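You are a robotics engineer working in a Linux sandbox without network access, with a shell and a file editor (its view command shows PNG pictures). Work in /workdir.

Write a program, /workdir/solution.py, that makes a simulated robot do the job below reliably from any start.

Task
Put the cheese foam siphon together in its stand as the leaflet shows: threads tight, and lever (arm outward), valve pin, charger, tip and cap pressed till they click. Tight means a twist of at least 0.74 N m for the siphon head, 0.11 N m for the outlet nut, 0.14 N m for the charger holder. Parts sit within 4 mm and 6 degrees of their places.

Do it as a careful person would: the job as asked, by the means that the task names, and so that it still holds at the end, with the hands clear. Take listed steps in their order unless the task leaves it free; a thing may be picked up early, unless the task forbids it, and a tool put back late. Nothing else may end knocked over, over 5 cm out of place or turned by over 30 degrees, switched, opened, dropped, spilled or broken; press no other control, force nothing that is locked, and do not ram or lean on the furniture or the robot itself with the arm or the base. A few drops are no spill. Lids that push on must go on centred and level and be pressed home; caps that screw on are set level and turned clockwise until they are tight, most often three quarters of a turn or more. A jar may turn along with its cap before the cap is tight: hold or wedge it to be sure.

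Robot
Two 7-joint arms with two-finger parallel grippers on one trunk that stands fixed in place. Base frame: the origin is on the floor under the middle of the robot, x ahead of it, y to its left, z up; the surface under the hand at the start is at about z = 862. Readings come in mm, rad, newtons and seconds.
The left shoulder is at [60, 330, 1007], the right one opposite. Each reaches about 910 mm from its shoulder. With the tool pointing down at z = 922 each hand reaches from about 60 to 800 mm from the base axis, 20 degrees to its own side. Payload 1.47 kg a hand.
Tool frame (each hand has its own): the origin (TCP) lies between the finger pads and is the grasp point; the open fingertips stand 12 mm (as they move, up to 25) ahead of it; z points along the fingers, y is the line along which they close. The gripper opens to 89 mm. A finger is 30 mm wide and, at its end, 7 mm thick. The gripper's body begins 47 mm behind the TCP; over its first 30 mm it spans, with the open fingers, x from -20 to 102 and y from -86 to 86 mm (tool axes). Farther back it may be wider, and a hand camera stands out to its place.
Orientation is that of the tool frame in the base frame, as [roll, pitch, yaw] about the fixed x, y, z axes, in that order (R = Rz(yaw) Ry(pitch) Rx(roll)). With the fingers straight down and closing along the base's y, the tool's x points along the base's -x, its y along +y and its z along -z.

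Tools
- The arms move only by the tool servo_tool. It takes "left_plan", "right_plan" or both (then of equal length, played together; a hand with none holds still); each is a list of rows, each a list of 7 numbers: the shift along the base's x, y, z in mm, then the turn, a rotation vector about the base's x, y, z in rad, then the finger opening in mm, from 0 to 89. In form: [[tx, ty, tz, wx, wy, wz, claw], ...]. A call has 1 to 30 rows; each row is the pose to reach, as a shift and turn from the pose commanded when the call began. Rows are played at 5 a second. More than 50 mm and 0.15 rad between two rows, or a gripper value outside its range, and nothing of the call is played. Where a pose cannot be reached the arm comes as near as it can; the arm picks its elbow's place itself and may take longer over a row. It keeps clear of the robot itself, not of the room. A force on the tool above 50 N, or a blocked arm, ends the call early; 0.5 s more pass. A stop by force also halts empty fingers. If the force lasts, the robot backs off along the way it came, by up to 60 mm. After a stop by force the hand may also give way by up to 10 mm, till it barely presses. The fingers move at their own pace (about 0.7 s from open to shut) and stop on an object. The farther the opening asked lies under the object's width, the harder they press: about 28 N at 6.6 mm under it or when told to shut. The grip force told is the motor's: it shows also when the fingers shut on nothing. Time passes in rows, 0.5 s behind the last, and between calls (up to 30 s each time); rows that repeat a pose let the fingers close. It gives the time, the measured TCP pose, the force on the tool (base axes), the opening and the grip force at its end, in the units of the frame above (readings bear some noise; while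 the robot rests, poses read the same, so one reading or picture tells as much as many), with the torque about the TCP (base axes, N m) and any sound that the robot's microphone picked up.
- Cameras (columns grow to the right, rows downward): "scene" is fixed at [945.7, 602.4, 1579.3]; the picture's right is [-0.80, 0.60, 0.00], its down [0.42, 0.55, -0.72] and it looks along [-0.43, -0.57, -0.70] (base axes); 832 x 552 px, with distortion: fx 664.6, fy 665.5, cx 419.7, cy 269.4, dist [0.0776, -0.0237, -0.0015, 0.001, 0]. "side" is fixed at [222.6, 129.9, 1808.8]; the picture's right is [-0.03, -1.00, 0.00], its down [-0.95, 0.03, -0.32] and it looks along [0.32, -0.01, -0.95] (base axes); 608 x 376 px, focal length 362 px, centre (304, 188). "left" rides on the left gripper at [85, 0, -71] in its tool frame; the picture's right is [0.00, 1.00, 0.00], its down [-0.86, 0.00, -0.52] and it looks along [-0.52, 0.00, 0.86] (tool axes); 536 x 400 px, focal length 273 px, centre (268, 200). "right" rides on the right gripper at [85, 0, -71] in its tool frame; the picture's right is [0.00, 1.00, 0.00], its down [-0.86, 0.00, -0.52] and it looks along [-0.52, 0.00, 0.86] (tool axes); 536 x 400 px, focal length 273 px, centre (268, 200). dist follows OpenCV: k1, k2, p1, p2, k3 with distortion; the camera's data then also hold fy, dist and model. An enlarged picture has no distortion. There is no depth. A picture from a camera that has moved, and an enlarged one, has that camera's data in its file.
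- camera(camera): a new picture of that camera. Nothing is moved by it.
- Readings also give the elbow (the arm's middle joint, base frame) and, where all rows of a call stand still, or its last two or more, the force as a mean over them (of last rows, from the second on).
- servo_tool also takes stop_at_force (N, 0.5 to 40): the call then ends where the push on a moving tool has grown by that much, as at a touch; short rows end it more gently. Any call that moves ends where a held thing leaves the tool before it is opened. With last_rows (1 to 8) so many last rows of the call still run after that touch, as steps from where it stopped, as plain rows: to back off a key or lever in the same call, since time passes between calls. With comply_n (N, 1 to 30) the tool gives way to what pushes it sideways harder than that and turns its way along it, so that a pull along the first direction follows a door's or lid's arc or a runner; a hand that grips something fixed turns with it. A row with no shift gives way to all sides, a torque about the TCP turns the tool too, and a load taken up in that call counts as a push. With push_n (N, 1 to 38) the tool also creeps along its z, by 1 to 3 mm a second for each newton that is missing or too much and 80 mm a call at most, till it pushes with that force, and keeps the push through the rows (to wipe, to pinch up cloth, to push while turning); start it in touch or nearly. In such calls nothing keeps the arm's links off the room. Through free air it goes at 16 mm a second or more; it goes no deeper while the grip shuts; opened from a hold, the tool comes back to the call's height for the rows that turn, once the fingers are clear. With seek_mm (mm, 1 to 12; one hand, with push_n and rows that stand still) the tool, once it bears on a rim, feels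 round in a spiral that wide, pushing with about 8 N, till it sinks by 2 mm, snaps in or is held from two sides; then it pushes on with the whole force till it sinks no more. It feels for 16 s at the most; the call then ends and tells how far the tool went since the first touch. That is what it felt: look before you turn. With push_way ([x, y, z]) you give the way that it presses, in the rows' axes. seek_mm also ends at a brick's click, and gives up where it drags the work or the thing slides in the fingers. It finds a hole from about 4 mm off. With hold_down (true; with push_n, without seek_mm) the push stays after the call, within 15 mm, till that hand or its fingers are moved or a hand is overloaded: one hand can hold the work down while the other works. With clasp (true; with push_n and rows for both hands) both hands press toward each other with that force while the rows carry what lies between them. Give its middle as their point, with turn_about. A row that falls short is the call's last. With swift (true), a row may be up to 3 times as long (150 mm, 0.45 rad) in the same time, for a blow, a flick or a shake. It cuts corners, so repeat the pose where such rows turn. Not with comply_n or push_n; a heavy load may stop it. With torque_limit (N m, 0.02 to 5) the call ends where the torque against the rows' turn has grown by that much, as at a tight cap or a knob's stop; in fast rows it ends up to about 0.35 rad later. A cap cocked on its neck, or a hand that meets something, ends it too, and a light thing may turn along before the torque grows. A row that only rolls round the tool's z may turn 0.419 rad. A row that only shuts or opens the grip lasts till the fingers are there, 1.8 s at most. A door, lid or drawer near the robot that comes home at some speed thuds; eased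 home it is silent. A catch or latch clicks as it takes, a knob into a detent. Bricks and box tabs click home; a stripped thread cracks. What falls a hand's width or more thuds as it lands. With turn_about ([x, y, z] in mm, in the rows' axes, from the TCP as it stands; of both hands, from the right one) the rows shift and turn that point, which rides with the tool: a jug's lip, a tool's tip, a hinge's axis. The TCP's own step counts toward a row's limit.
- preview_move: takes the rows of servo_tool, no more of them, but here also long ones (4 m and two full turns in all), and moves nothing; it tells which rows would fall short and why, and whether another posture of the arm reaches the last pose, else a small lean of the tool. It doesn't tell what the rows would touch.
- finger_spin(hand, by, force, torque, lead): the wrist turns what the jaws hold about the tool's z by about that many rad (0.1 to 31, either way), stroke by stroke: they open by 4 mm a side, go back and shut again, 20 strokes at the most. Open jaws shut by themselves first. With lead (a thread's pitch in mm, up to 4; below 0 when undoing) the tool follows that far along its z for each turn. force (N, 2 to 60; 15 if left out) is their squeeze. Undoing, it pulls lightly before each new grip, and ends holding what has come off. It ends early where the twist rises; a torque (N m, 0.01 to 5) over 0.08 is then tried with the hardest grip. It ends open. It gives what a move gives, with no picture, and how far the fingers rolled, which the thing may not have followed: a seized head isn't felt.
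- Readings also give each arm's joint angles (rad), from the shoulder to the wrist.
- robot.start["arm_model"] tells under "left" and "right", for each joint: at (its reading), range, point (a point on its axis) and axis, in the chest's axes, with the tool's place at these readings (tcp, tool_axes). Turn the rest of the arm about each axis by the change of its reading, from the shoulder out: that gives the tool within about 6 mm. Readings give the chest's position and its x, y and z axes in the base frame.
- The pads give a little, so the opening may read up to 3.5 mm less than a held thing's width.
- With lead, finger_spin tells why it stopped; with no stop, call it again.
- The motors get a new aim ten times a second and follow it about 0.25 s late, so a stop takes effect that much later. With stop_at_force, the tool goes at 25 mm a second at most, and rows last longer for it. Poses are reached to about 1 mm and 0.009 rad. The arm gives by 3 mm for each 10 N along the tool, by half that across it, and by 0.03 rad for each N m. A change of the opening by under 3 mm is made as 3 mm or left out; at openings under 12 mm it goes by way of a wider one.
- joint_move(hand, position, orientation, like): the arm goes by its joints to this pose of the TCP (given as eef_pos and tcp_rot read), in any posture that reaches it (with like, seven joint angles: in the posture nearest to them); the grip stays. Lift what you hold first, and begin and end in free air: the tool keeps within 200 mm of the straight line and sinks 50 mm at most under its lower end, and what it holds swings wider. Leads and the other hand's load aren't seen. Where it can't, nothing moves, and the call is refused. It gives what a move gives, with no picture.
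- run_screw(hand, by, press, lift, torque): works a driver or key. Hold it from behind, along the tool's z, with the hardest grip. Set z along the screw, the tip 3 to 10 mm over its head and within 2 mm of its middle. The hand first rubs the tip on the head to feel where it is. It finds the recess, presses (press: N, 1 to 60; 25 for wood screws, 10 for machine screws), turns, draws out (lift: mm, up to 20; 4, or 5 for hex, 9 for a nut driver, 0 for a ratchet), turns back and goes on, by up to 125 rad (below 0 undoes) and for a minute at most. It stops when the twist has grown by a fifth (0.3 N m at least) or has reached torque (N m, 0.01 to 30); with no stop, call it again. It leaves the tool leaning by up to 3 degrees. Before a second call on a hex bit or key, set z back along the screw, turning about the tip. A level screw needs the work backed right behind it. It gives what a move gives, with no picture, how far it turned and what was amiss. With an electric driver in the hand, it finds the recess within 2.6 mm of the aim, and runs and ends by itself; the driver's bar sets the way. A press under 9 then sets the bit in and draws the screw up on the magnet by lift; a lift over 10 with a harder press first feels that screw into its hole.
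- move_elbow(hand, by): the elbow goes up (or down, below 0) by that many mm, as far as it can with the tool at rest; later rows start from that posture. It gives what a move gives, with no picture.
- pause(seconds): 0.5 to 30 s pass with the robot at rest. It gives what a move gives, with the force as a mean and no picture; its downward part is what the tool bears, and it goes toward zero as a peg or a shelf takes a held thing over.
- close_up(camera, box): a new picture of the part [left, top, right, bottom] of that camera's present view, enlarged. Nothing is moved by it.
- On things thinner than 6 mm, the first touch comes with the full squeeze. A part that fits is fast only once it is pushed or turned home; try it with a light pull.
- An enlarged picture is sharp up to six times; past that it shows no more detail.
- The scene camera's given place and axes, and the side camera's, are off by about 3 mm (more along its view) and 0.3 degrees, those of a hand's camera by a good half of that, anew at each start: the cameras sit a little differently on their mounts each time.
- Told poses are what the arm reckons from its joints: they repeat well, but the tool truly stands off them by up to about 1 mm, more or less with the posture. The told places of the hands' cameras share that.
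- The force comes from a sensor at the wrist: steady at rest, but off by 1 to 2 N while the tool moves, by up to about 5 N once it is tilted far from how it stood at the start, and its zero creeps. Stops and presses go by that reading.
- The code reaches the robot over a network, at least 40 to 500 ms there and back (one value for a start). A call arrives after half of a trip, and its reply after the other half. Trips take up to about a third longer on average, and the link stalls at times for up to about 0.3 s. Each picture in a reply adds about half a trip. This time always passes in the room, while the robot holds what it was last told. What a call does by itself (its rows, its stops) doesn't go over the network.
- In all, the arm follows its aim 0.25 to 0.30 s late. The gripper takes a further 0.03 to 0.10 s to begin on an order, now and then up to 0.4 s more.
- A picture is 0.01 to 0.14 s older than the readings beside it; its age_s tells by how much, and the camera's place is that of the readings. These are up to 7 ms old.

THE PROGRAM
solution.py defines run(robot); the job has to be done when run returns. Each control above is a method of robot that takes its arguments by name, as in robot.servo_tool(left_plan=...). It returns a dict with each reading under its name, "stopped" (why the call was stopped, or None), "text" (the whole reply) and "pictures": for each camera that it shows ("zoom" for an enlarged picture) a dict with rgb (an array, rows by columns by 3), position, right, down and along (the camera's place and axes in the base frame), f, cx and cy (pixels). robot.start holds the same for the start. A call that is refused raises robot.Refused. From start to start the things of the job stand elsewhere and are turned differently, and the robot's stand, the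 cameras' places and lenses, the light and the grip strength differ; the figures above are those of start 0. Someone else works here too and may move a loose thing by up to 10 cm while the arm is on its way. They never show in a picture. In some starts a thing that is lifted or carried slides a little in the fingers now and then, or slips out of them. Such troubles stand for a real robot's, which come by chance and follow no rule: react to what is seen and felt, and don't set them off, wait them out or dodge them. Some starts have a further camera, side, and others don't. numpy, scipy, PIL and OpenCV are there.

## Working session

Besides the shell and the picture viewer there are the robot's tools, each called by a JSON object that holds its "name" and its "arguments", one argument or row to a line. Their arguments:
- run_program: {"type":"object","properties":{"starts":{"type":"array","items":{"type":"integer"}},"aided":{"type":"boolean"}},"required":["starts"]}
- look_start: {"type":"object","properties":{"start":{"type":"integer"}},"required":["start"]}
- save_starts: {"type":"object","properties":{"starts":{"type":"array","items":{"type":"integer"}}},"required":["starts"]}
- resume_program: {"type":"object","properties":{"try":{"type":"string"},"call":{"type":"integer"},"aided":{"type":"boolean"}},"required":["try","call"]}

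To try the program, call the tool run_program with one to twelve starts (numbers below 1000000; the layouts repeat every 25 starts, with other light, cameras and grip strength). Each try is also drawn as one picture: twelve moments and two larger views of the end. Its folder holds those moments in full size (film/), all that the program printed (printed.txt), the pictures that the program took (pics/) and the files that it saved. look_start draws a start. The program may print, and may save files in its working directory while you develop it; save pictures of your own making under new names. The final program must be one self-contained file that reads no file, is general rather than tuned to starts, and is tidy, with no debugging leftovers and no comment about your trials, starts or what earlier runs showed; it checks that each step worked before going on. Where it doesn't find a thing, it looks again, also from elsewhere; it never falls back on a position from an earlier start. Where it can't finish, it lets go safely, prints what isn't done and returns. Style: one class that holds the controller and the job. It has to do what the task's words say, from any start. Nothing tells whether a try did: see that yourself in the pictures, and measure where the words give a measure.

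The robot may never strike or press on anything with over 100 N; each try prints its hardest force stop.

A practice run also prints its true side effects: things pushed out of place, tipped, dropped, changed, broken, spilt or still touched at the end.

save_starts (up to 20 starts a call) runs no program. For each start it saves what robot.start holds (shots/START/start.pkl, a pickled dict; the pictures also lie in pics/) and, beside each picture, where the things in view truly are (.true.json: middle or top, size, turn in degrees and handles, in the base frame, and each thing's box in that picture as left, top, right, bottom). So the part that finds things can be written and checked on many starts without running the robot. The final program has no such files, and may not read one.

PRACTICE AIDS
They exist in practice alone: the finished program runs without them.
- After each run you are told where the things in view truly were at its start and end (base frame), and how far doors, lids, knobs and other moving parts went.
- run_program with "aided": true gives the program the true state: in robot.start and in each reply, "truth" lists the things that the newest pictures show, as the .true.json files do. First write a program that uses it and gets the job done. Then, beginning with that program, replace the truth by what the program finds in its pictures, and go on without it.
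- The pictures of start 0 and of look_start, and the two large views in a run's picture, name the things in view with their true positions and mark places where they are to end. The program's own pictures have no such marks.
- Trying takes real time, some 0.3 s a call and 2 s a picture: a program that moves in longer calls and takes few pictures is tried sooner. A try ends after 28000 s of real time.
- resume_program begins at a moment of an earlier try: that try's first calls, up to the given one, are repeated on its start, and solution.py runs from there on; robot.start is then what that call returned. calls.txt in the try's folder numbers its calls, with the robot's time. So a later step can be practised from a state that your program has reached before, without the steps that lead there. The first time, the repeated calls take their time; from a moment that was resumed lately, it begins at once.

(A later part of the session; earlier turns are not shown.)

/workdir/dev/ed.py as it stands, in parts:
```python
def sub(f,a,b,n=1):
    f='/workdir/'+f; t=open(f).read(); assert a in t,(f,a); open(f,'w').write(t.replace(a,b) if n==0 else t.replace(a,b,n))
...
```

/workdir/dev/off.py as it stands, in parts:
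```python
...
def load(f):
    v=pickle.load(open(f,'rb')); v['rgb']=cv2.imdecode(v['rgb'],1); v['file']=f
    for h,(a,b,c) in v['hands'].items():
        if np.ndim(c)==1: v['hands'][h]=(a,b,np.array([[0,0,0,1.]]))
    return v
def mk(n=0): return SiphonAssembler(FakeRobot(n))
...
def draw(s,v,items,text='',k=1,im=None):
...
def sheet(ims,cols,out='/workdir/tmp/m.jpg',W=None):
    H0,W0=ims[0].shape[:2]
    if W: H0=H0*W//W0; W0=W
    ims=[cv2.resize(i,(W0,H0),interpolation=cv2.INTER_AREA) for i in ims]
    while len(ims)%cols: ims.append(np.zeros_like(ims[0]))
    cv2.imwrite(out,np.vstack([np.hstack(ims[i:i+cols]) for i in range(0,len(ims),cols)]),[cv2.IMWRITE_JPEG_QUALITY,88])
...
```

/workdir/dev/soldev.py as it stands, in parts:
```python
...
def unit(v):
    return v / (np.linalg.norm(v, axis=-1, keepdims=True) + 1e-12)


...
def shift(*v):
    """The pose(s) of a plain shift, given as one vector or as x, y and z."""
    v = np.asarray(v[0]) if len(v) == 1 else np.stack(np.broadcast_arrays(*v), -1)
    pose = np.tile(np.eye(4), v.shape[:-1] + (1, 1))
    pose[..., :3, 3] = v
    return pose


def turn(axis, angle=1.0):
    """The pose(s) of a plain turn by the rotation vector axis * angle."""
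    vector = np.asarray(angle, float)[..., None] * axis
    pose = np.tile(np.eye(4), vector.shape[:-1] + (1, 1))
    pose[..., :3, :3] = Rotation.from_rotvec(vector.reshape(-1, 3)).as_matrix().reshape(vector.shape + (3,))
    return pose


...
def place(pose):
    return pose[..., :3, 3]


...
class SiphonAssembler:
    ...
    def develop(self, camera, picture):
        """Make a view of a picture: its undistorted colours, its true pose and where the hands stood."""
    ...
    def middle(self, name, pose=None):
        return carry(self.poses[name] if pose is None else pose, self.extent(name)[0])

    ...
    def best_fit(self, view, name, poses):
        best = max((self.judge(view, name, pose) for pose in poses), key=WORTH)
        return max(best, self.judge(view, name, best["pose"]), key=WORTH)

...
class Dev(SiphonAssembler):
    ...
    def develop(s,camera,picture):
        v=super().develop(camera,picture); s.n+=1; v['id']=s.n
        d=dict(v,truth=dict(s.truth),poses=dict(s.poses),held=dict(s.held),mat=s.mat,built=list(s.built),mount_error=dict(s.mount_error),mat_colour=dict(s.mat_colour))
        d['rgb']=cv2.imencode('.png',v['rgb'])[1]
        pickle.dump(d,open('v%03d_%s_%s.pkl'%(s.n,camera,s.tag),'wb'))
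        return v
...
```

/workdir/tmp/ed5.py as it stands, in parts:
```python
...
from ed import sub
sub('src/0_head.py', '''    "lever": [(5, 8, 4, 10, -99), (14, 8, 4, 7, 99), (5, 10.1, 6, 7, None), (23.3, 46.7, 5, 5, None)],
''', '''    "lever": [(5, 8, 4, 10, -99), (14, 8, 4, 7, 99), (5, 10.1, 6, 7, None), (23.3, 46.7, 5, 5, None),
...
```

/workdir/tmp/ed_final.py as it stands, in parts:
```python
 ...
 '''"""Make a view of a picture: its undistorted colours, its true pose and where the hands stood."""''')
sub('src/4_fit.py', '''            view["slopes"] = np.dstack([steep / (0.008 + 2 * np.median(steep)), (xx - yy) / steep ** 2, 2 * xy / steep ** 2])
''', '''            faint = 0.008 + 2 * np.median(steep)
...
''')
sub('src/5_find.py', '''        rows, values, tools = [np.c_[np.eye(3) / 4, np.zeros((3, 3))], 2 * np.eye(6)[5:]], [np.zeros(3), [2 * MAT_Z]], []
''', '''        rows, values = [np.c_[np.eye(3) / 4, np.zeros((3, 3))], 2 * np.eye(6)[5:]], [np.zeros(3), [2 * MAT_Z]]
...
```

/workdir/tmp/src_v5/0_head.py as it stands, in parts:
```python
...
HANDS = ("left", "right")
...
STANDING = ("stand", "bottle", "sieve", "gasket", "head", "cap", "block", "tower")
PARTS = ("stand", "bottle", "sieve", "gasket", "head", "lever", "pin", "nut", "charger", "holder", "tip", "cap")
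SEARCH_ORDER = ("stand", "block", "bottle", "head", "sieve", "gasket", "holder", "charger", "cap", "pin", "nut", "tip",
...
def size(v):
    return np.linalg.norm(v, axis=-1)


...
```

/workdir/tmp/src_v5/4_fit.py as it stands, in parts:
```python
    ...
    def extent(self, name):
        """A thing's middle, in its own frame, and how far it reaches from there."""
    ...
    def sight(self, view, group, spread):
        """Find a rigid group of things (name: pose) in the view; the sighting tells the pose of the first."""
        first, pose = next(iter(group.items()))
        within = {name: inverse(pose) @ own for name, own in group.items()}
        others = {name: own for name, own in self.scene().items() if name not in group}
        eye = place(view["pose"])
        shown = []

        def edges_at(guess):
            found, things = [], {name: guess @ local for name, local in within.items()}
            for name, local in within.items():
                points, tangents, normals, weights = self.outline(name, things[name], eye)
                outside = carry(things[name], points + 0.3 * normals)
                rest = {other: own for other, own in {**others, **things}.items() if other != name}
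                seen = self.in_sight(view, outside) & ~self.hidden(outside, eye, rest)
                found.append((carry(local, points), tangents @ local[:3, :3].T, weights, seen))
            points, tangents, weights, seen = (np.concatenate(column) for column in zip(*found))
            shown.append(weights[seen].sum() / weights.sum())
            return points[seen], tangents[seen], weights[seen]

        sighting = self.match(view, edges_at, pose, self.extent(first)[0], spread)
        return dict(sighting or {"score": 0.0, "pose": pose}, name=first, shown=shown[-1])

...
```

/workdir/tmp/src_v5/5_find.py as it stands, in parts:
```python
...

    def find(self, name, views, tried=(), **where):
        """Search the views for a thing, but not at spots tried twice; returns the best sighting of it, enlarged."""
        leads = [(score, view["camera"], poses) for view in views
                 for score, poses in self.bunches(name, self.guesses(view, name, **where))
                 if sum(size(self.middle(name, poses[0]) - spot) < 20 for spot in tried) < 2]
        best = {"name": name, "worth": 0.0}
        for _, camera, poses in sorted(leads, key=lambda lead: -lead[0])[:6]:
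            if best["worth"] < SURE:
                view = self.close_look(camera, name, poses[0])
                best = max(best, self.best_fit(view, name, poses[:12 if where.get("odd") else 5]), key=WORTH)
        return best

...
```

```bash
cd /workdir; for f in runs/02[2-9]*/printed.txt runs/030*/printed.txt; do awk '/===== gasket/{p=1} /===== head/{p=0} p' $f | grep -E " w(2[6-9]|30)[.0-9]* g" | sed -E 's/.* g([0-9]+) .*/\1/' | tr '\n' ' '; echo -n "| "; done; echo; grep -l "lower gasket False" runs/*/printed.txt; grep -c "gasket has slipped" runs/*/printed.txt | grep -v ":0"; awk '/===== gasket/{p=1} /===== head/{p=0} p' runs/027_start24/printed.txt | grep -v " jm " | cut -c1-260 | sed -n 5,24p; grep -i -n -h "squash\|gasket" runs/00[1-9]*/printed.txt runs/01[0-2]*/printed.txt | grep -v "truth\|seen\|err\|middle" | head -20 | cut -c1-200
```

```text
4 3 4 4 3 3 4 4 4 3 3 3 | 4 3 3 4 4 4 | 4 4 3 4 4 3 4 | 3 2 3 3 2 2 | 4 4 4 3 4 3 4 | 4 4 3 3 4 4 3 | 3 2 2 2 2 3 | 3 3 3 4 3 3 | | 4 3 3 4 3 4 | 4 4 4 3 3 3 | 4 4 3 3 3 4 3 3 3 3 3 3 3 3 3 3 3 3 3 3 3 2 2 3 3 3 3 3 2 4 3 3 3 3 3 4 3 3 4 2 3 3 3 3 3 3 3 3 3 3 3 3 3 4 3 3 3 3 4 3 3 3 3 3 3 3 3 4 3 3 4 3 4 3 | 3 3 3 3 3 3 3 | 3 2 3 3 3 3 4 | 3 2 3 2 2 3 | 3 2 3 2 3 3 | 4 4 3 4 4 4 | | | | | | | | | 4 4 4 4 4 4 | 4 3 4 3 3 4 | 4 3 3 3 3 3 | 3 3 3 3 3 4 | 3 3 3 3 3 2 | 3 2 3 3 4 3 | 4 4 4 4 4 4 | | | | | | | | | | 4 3 4 4 4 3 | 4 3 3 3 3 4 | 
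runs/018_start26/printed.txt
runs/018_start34/printed.txt
runs/018_start35/printed.txt
runs/019_start30/printed.txt
runs/024_start32/printed.txt
runs/035_start214/printed.txt:1
runs/039_start225/printed.txt:1
runs/040_start234/printed.txt:1
runs/041_start239/printed.txt:2
#139 t330 pick<fetch l 0.4,-0.2,-31.1 r0.01 c59 stop=6 -> 639,238.8,912.6 F 0,-0.1,0.6 M 0,-0.01,-0.01 w58.4 g0 (2s)
#140 t332 pick<fetch l -0.6,1.4,-21 r0.01 c59 stop=6 -> 638.2,240.7,891.4 F 0,-0.2,-0.3 M 0.02,-0.01,-0.01 w58.4 g0 (1s)
#141 t333 pick<fetch l 0.2,-0.5,-2.8 r0.01 c59 stop=6 -> 638.1,240.7,888.9 F 0.2,-0.3,-0.2 M 0.04,0.03,-0.01 w58.4 g0 (1s)
#142 t335 pick<fetch l 0,0,0 r0.00 c28 -> 638.1,240.2,889.2 F 0.1,0.1,0.2 M 0,0.01,-0.01 w27.6 g4 (1s)
#143 t337 pick<fetch l 0,0,60 r0.00 c28 -> 638.5,240.1,949.3 F 0.5,-0.7,0.1 M 0.09,0.07,-0.01 w27.6 g4 (2s)
  > pick gasket True  
  > fetch gasket left  
#146 t345 steer<line_up l -0.9,-0.6,-28 r0.00 c28 stop=5 -> 408.1,-79.1,1058.5 F 0.3,-0.6,0.2 M 0.07,0.03,0 w27.6 g4 (3s)
   measure gasket [47, 48, 49] score 0.50 part moved [-0.64 -1.89  0.2 ] [ 0.01 -0.01 -0.04] siphon moved [ 0.31 -0.54 -0.16] [0.] offset [  1.44   2.09 -18.43] [-0.01  0.01  0.  ] err [-1.4 -1.3  0.5] tilt 1/0 err [-0.9 -1.1  0.1] tilt 0/0 [0.4  0.48 0.52] [0
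#153 t359 steer<line_up l 1.7,2.3,-9.5 r0.01 c28 stop=5 -> 410.2,-76.4,1048.5 F 0.3,-0.6,-0.2 M 0.07,0.03,0 w27.6 g4 (3s)
  > line_up gasket True  
#154 t360 steer<lower l -0.4,-0.4,0 r0.00 c28 stop=5 -> 408.7,-77.2,1048.5 F 0.3,-0.6,0.1 M 0.09,0.04,-0.01 w27.6 g4 (1s)
#155 t362 lower<set_in l 0,0,-5 r0.00 c28 stop=4 -> 409.1,-76.9,1044.4 F 0.2,0,0.5 M -0.01,0.01,0 w27.6 g4 (2s)
  > lower gasket True  
      truth gasket [409.0, -78.0, 1022.0] yaw -121.0 tilt 0 [1017.0, 1027.0]
#157 t364 let_go<set_in l 0,0,0 r0.00 c54 -> 409.2,-77,1044.3 F 0.2,-0.4,0.1 M 0.05,0.02,-0.01 w53.9 g0 (2s)
#158 t366 let_go<set_in l 0.2,0.2,45 r0.00 c54 -> 409.6,-77.3,1088.6 F -0.1,-0.3,0.3 M 0.04,-0.02,-0.01 w53.9 g0 (1s)
  > set_in gasket True  
   measure gasket [50, 51] score 0.59 part moved [-1.18 -0.33  0.35] [-0.  0. -0.] siphon moved [-0.12 -0.05  0.06] [-0.] offset [ 1.07  0.31 -0.29] [ 0. -0.  0.] err [-1.1 -1.5  0.4] tilt 0/0 err [-1.  -1.2  0.1] tilt 0/0 [0.66 0.52] [0.87 0.85]
  > sits gasket True  
116:===== gasket
108:===== gasket
100:===== gasket
```

```bash
cd /workdir; cat dev/t202.py | head -30; cat src/*.py dev/hook.py > dev/soldev.py; cat > dev/t239.py <<'EOF'
import sys,json; sys.path.insert(0,'/workdir/dev')
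from off import *
def pic(R,n):
    f=glob.glob('/workdir/runs/%s/pics/%03d_*.json'%(R,n))[0]; j=json.load(open(f)); j['rgb']=cv2.imread(f[:-4]+'png')[:,:,::-1].copy()
    for k in('position','right','down','along'): j[k]=np.array(j[k],float)
    return j
def setup(n):
    s=mk(n); s.mat=pickle.load(open('/workdir/tmp/mats.pkl','rb'))[n%25]; return s
def view(s,R,n):
    v=s.develop('scene',pic(R,n)); v['hands']={}; return v
if __name__=='__main__':
    s=setup(239); R='041_start239'; s.mat_colour['scene']=np.median(view(s,R,251)['rgb'].reshape(-1,3),0).astype(np.float32); ims=[]
    flip=shift(10*Z)@turn(X,np.pi)
    for n,p in ((208,(685,216,862)),(237,(680,198,862)),(240,(680,198,862)),(268,(731,122,862)),(273,(731,122,862)),(297,(480,-24,1013)),(299,(480,-24,1013))):
        v=view(s,R,n); out=[]
        for f in (np.eye(4),flip):
            g=s.best_fit(v,'gasket',[shift(p)@shift(0,0,dz)@f for dz in((0,6) if n>290 else (0,))]); out.append('worth %.2f score %.2f z %.1f'%(g['worth'],g['score'],s.middle('gasket',g['pose'])[2]))
            ims.append(draw(s,v,[('gasket',g['pose'],(0,255,0))],out[-1]))
        print(n,'el %.0f'%np.degrees(np.arcsin(unit(place(v['pose'])-p)[2])),*out,sep=' | ')
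    sheet(ims,4,W=330)
EOF
python3 dev/t239.py
```

```text
import sys; sys.path.insert(0,'/workdir/dev')
from off import *
import json
R='029_start202'
def pic(n):
    f='/workdir/runs/%s/pics/%03d_zoom'%(R,n)
    j=json.load(open(f+'.json')); j['rgb']=cv2.imread(f+'.png')[:,:,::-1].copy(); return j
def settool(s,h,j):
    T=s.camera_pose(j)@inverse(s.mount[h]); s.state[h+'_eef_pos']=place(T); s.state[h+'_tcp_rot']=Rotation.from_matrix(T[:3,:3]).as_euler('xyz'); return T
def view(s,n,cam):
    j=pic(n); settool(s,cam,j); v=s.develop(cam,j)
    v['hands']={h:(a,b,np.array([[0,0,0,1.]])) for h,(a,b,c) in v['hands'].items()}; return v

if __name__=='__main__':
  s=at('030_start202',269)
  W=s.held['right'][1]
  ims=[]
  for trio in ((283,285,288),(311,313,315),(338,340,342)):
    vs=[view(s,n,c) for n,c in zip(trio,('right','left','left'))]
    s.held['right']='lever',W; s.move_built('head',shift(514.8,-79,1003)@turn(Z,np.radians(53)))
    t=time.time(); r=s.measure_held('right',vs); p=s.scene()['lever']
    print(trio,r,*s.offset('lever',p),place(s.held['right'][1]),'head',place(s.poses['head']),'%.1f'%np.degrees(bearing(axis(s.poses['head'],0))),np.array([s.sight(v,{'lever':p},np.diag([.6,.6,.6,0,0,0]))['score'] for v in vs]),'%.1fs'%(time.time()-t))
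    ims+=[draw(s,v,[('lever',p,(0,255,0)),('head',s.poses['head'],(0,0,255))],str(n)) for v,n in zip(vs,trio)]
  sheet(ims,3,W=400)
208 | el 60 | worth 1.22 score 0.88 z 868.4 | worth 0.60 score 0.43 z 874.3
237 | el 89 | worth 0.98 score 0.71 z 863.0 | worth 0.78 score 0.56 z 869.0
240 | el 61 | worth 0.88 score 0.64 z 862.4 | worth 0.81 score 0.58 z 868.5
268 | el 89 | worth 0.96 score 0.69 z 863.4 | worth 0.78 score 0.56 z 869.4
273 | el 73 | worth 0.76 score 0.55 z 862.4 | worth 0.75 score 0.54 z 868.4
297 | el 47 | worth 0.93 score 0.67 z 1016.6 | worth 0.87 score 0.62 z 1022.6
299 | el 47 | worth 0.94 score 0.67 z 1017.4 | worth 0.88 score 0.64 z 1023.4
```

View /workdir/tmp/m.jpg

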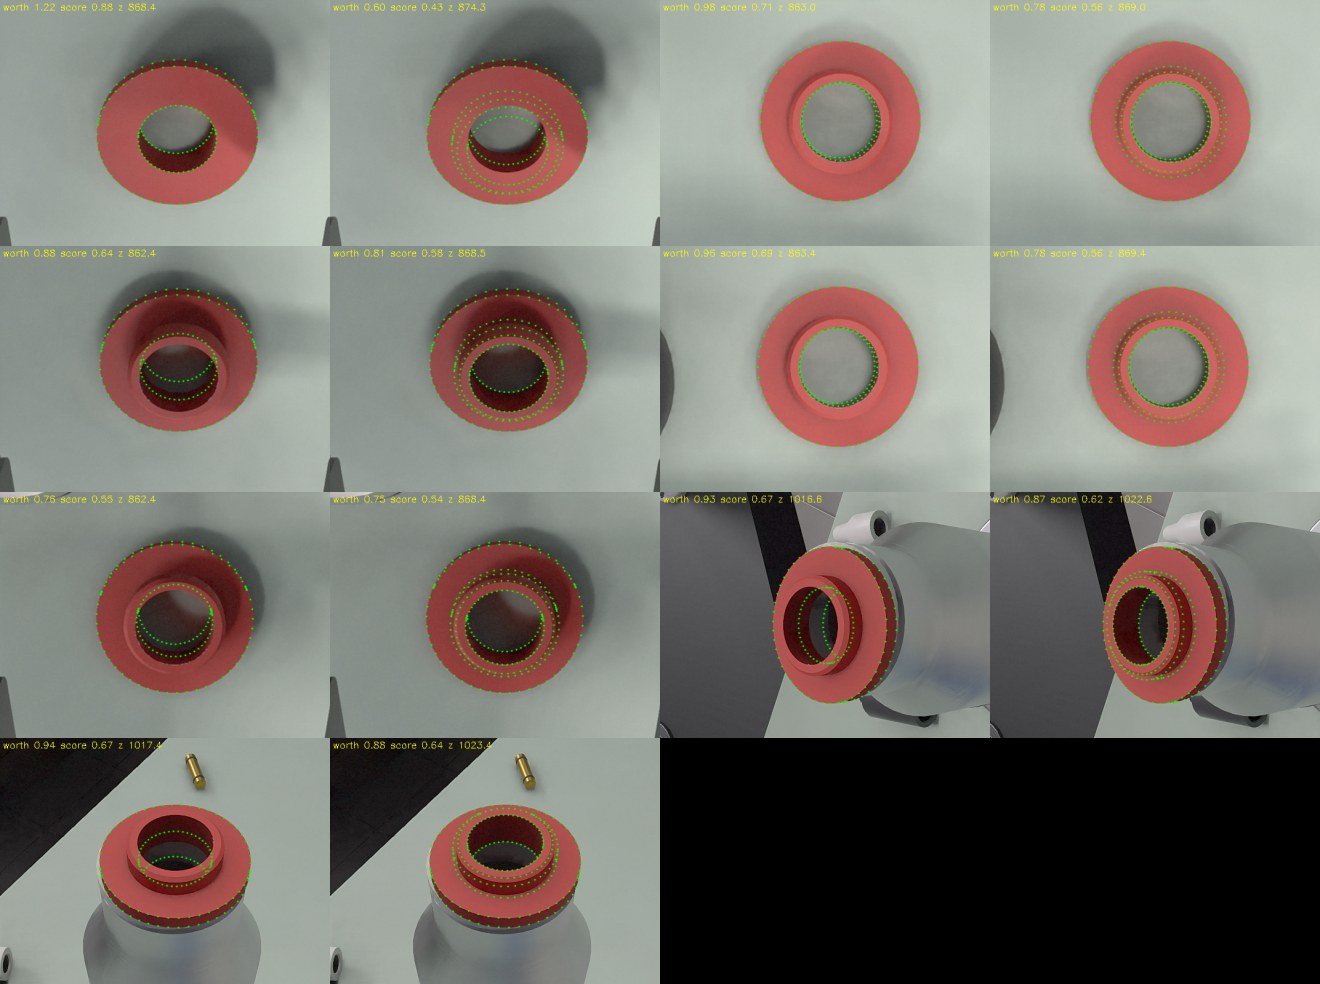

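```bash
cd /workdir; cat > dev/probe2.py <<'EOF'
def run(robot):
    s=robot.start
    print([l[:200] for l in s.get('text','').split('\n') if not l.startswith(('chest','right_','left joints','right joints','left_joint'))])
    def tr():
        r=robot.camera(camera='left'); r2=robot.camera(camera='scene')
        print([(t['centre'],t['size'],t['tilt'],t['foot_top_z']) for t in r['truth']+r2['truth'] if 'gasket' in t['name']][:1])
    tr()
    for i in range(6):
        r=robot.servo_tool(left_plan=[[0,0,10,0,0,0,28]])
        print(r['left_eef_pos'],r['left_gripper_width'],r['left_grasp_force'],r['stopped'],[l for l in r['text'].split('\n') if 'heard' in l]); tr()
EOF
cp dev/probe2.py solution.py; ls runs/0[12]*/v*_gasket.pkl | wc -l;  ls runs/0[12]*/v*_sieve.pkl | wc -l; ls runs/0[12]*/v*_cap.pkl | wc -l;  ls runs/0[12]*/v*_setgasket.pkl | wc -l; sed -n 176,186p runs/041_start239/calls.txt
```

```text
240
187
139
223
176 347.1 s joint_move
177 347.2 s close_up
178 350.3 s servo_tool
179 352.1 s servo_tool
180 353.4 s servo_tool
181 355.2 s servo_tool
182 357.2 s servo_tool
183 358.4 s servo_tool
184 359.8 s servo_tool
185 361.1 s servo_tool
186 363.0 s joint_move
```

{"name": "resume_program", "arguments": {
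  "try": "041_start239",
  "call": 181,
  "aided": true
}}

```text
start 239: the program ran to its end; ended at 365 s after 20 calls; force stops 0; side effects: none; picture: runs/042_start239/film.png
truly, at the start (base frame, mm): siphon stand middle [575.0, 4.0, 881.0], turned 158.0 degrees; siphon bottle middle [708.0, 97.0, 934.0], turned 14.0 degrees; neck sieve middle [475.0, 110.0, 871.0], turned 63.0 degrees; head gasket middle [685.0, 216.0, 867.0], turned 152.0 degrees; siphon head middle [789.0, 159.0, 884.0], turned 62.0 degrees; siphon lever middle [455.0, -190.0, 870.0], turned 143.0 degrees; brass valve pin middle [540.0, 201.0, 866.0], turned 4.0 degrees; outlet nut middle [378.0, -38.0, 873.0], turned -112.0 degrees; gas charger middle [467.0, -103.0, 871.0], turned 166.0 degrees; charger holder middle [484.0, -300.0, 875.0], turned 36.0 degrees; foam tip middle [385.0, 60.0, 871.0], turned 162.0 degrees; tip cap middle [610.0, -113.0, 871.0], turned -54.0 degrees; small drying block middle [484.0, -208.0, 878.0], turned -134.0 degrees
truly, at the end (base frame, mm): siphon stand middle [481.0, -25.0, 881.0], turned 158.0 degrees; siphon bottle middle [481.0, -26.0, 942.0], turned 42.0 degrees; neck sieve middle [480.0, -26.0, 1010.0], turned 47.0 degrees; head gasket middle [686.0, 219.0, 867.0], turned 148.0 degrees; siphon head middle [789.0, 159.0, 884.0], turned 62.0 degrees; siphon lever middle [455.0, -190.0, 870.0], turned 143.0 degrees; brass valve pin middle [540.0, 201.0, 866.0], turned 4.0 degrees; outlet nut middle [378.0, -38.0, 873.0], turned -112.0 degrees; gas charger middle [467.0, -103.0, 871.0], turned 166.0 degrees; charger holder middle [484.0, -300.0, 875.0], turned 36.0 degrees; foam tip middle [385.0, 60.0, 871.0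], turned 162.0 degrees; tip cap middle [610.0, -113.0, 871.0], turned -54.0 degrees; small drying block middle [484.0, -208.0, 878.0], turned -134.0 degrees
['clock: 355.2', 'left_eef_pos: [685.8, 217.1, 888.6]', 'left_tcp_rot: [3.14, -0.002, -0.178]', 'left_contact_force: [0.5, -0.9, -0.1]', 'left_mean force: [-0.03, -0.76, 0.0]', 'left_ft_torque: [0.14, 0.04, 0.0]', 'left_gripper_width: 29.2', 'left_grasp_force: 2.3', 'left_elbow: [273.1, 292.0, 1211.0]']
[([685.0, 218.0, 867.0], [43.0, 43.0, 10.0], 0, [862.0, 872.0])]
[685.9, 217.1, 898.4] 26.9 4.2 None []
[([685.0, 217.0, 877.0], [43.0, 43.0, 10.0], 0, [872.0, 882.0])]
[685.3, 217.5, 907.9] 26.9 4.4 None []
[([685.0, 217.0, 887.0], [43.0, 43.0, 10.0], 0, [882.0, 892.0])]
[685.4, 217.4, 918.1] 29.6 7.2 None []
[([683.0, 211.0, 874.0], [43.0, 43.0, 10.0], 53, [852.0, 897.0])]
[685.3, 217.3, 920.4] 28.1 0.0 stopped in row 1 (left hand): the held thing left the tool; the commanded pose is now the measured one []
[([686.0, 219.0, 867.0], [43.0, 43.0, 10.0], 0, [862.0, 872.0])]
[684.9, 217.5, 929.7] 28.1 0.1 None []
[([686.0, 219.0, 867.0], [43.0, 43.0, 10.0], 0, [862.0, 872.0])]
[685.6, 217.5, 939.5] 28.1 0.0 None []
[([686.0, 219.0, 867.0], [43.0, 43.0, 10.0], 0, [862.0, 872.0])]
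```

```bash
cd /workdir
python3 - <<'EOF'
import sys; sys.path.insert(0,'/workdir/dev')
from ed import sub
sub('src/4_fit.py','''            shown.append(weights[seen].sum() / weights.sum())
''','''            lengths.append((weights[seen].sum(), weights.sum()))
''')
sub('src/4_fit.py','''        shown = []
''','''        lengths = []
''')
sub('src/4_fit.py','''name=first, shown=shown[-1])''','''name=first, length=lengths[-1][0],
                    shown=lengths[-1][0] / lengths[-1][1])''')
sub('src/5_find.py','''    def find(self, name, views''','''    def right_way(self, sighting):
        """The sighting, with the part turned upside down if that accounts for more of the picture's edges."""
        name, pose = sighting["name"], sighting["pose"]
        if name not in REVERSIBLE or abs(pose[2, 2]) < 0.9:
            return sighting
        middle = self.extent(name)[0]
        turned = self.best_fit(sighting["view"], name,
                               pose @ shift(middle) @ turn(X, np.pi) @ shift(0, 0, (-6, 0, 6)) @ shift(-middle))
        best = max(sighting, turned, key=lambda fit: fit["length"] * (fit["score"] - 0.15))
        return dict(sighting, pose=best["pose"])

    def find(self, name, views''')
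sub('src/0_head.py','''PARTS = (''','''REVERSIBLE = ("sieve", "gasket", "cap")
PARTS = (''')
EOF
dev/mk; cat > dev/t_flip.py <<'EOF'
import sys; sys.path.insert(0,'/workdir/dev')
from t239 import *
def both(s,v,name,pose):
    g=s.best_fit(v,name,[pose]); m=s.extent(name)[0]
    t=s.best_fit(v,name,g['pose']@shift(m)@turn(X,np.pi)@shift(0,0,(-6,0,6))@shift(-m))
    return g,t
name=sys.argv[1]; rows=[]
for f in sorted(glob.glob('/workdir/runs/0[123]*/v*_%s.pkl'%name)+glob.glob('/workdir/runs/0[23]*/v*_set%s.pkl'%name)):
    v=load(f); t=v['truth'].get(name)
    if not t or t['tilt']>5 or v['camera'] not in HANDS or any(v['held'].values()) or 'mat_colour' not in v or v['camera'] not in v['mat_colour']: continue
    s=mk(0); s.mat=v['mat']; s.mat_colour=v['mat_colour']; s.poses={k:p for k,p in v['poses'].items() if k!=name}
    pose=shift(np.array(t['centre'],float)-s.extent(name)[0]); d=place(v['pose'])-t['centre']
    if size(d)>300: continue
    g,u=both(s,v,name,pose)
    if g['worth']<0.5: continue
    rows.append((np.degrees(np.arcsin(unit(d)[2])),t['centre'][2]>900,g['score'],u['score'],u['length']/g['length'],f))
pickle.dump(rows,open('/workdir/tmp/flip_%s.pkl'%name,'wb'))
for built in (0,1):
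  for lo,hi in((0,40),(40,70),(70,91)):
    r=np.array([x[2:5] for x in rows if x[1]==built and lo<=x[0]<hi])
    if len(r):
        k=r[:,2]*(r[:,1]-.15)/(r[:,0]-.15); print(name,'built' if built else 'loose',lo,hi,'n',len(r),'scores',r.mean(0),'ratio',np.percentile(k,(0,50,90,100)),'false',(k>1).sum())
EOF
export OMP_NUM_THREADS=1; (python3 dev/t_flip.py gasket; python3 dev/t_flip.py cap) & python3 dev/t_flip.py sieve; wait
python3 - <<'EOF'
import sys; sys.path.insert(0,'/workdir/dev')
from t239 import *
s=setup(239); R='041_start239'; s.mat_colour['scene']=np.median(view(s,R,251)['rgb'].reshape(-1,3),0).astype(np.float32)
for n,p in ((208,(685,216,862)),(237,(680,198,862)),(240,(680,198,862)),(268,(731,122,862)),(273,(731,122,862)),(297,(480,-24,1013)),(299,(480,-24,1013))):
    v=view(s,R,n); g=s.best_fit(v,'gasket',[shift(p)]); m=s.extent('gasket')[0]
    u=s.best_fit(v,'gasket',g['pose']@shift(m)@turn(X,np.pi)@shift(0,0,(-6,0,6))@shift(-m)); print(n,'%.2f %.2f L %.2f ratio %.2f'%(g['score'],u['score'],u['length']/g['length'],u['length']/g['length']*(u['score']-.15)/(g['score']-.15)))
EOF
```

```text
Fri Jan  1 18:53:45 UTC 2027
sieve loose 0 40 n 1 scores [0.68 0.24 0.88] ratio [0.14 0.14 0.14 0.14] false 0
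sieve loose 40 70 n 51 scores [0.75 0.25 1.02] ratio [-0.06  0.12  0.34  0.44] false 0
sieve loose 70 91 n 12 scores [0.74 0.42 1.21] ratio [0.46 0.55 0.64 0.72] false 0
sieve built 0 40 n 10 scores [0.72 0.41 0.79] ratio [0.31 0.35 0.39 0.5 ] false 0
sieve built 40 70 n 52 scores [0.7  0.33 0.81] ratio [0.18 0.26 0.31 0.35] false 0
gasket loose 40 70 n 67 scores [0.81 0.42 1.52] ratio [0.56 0.61 0.67 0.72] false 0
gasket loose 70 91 n 12 scores [0.82 0.42 1.54] ratio [0.6  0.63 0.69 0.71] false 0
gasket built 0 40 n 6 scores [0.82 0.39 1.41] ratio [0.46 0.5  0.54 0.56] false 0
gasket built 40 70 n 64 scores [0.82 0.4  1.51] ratio [0.32 0.58 0.61 0.64] false 0
cap loose 40 70 n 41 scores [0.8  0.6  1.15] ratio [0.65 0.82 0.88 0.92] false 0
cap loose 70 91 n 10 scores [0.87 0.6  1.25] ratio [0.66 0.8  0.82 0.82] false 0
cap built 0 40 n 11 scores [0.76 0.38 1.19] ratio [0.38 0.42 0.52 0.54] false 0
cap built 40 70 n 42 scores [0.75 0.51 1.13] ratio [0.55 0.67 0.76 0.8 ] false 0
208 0.88 0.43 L 1.53 ratio 0.59
237 0.71 0.56 L 1.62 ratio 1.19
240 0.64 0.59 L 1.52 ratio 1.36
268 0.69 0.55 L 1.63 ratio 1.19
273 0.55 0.54 L 1.51 ratio 1.49
297 0.67 0.63 L 1.51 ratio 1.40
299 0.67 0.64 L 1.51 ratio 1.41
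```

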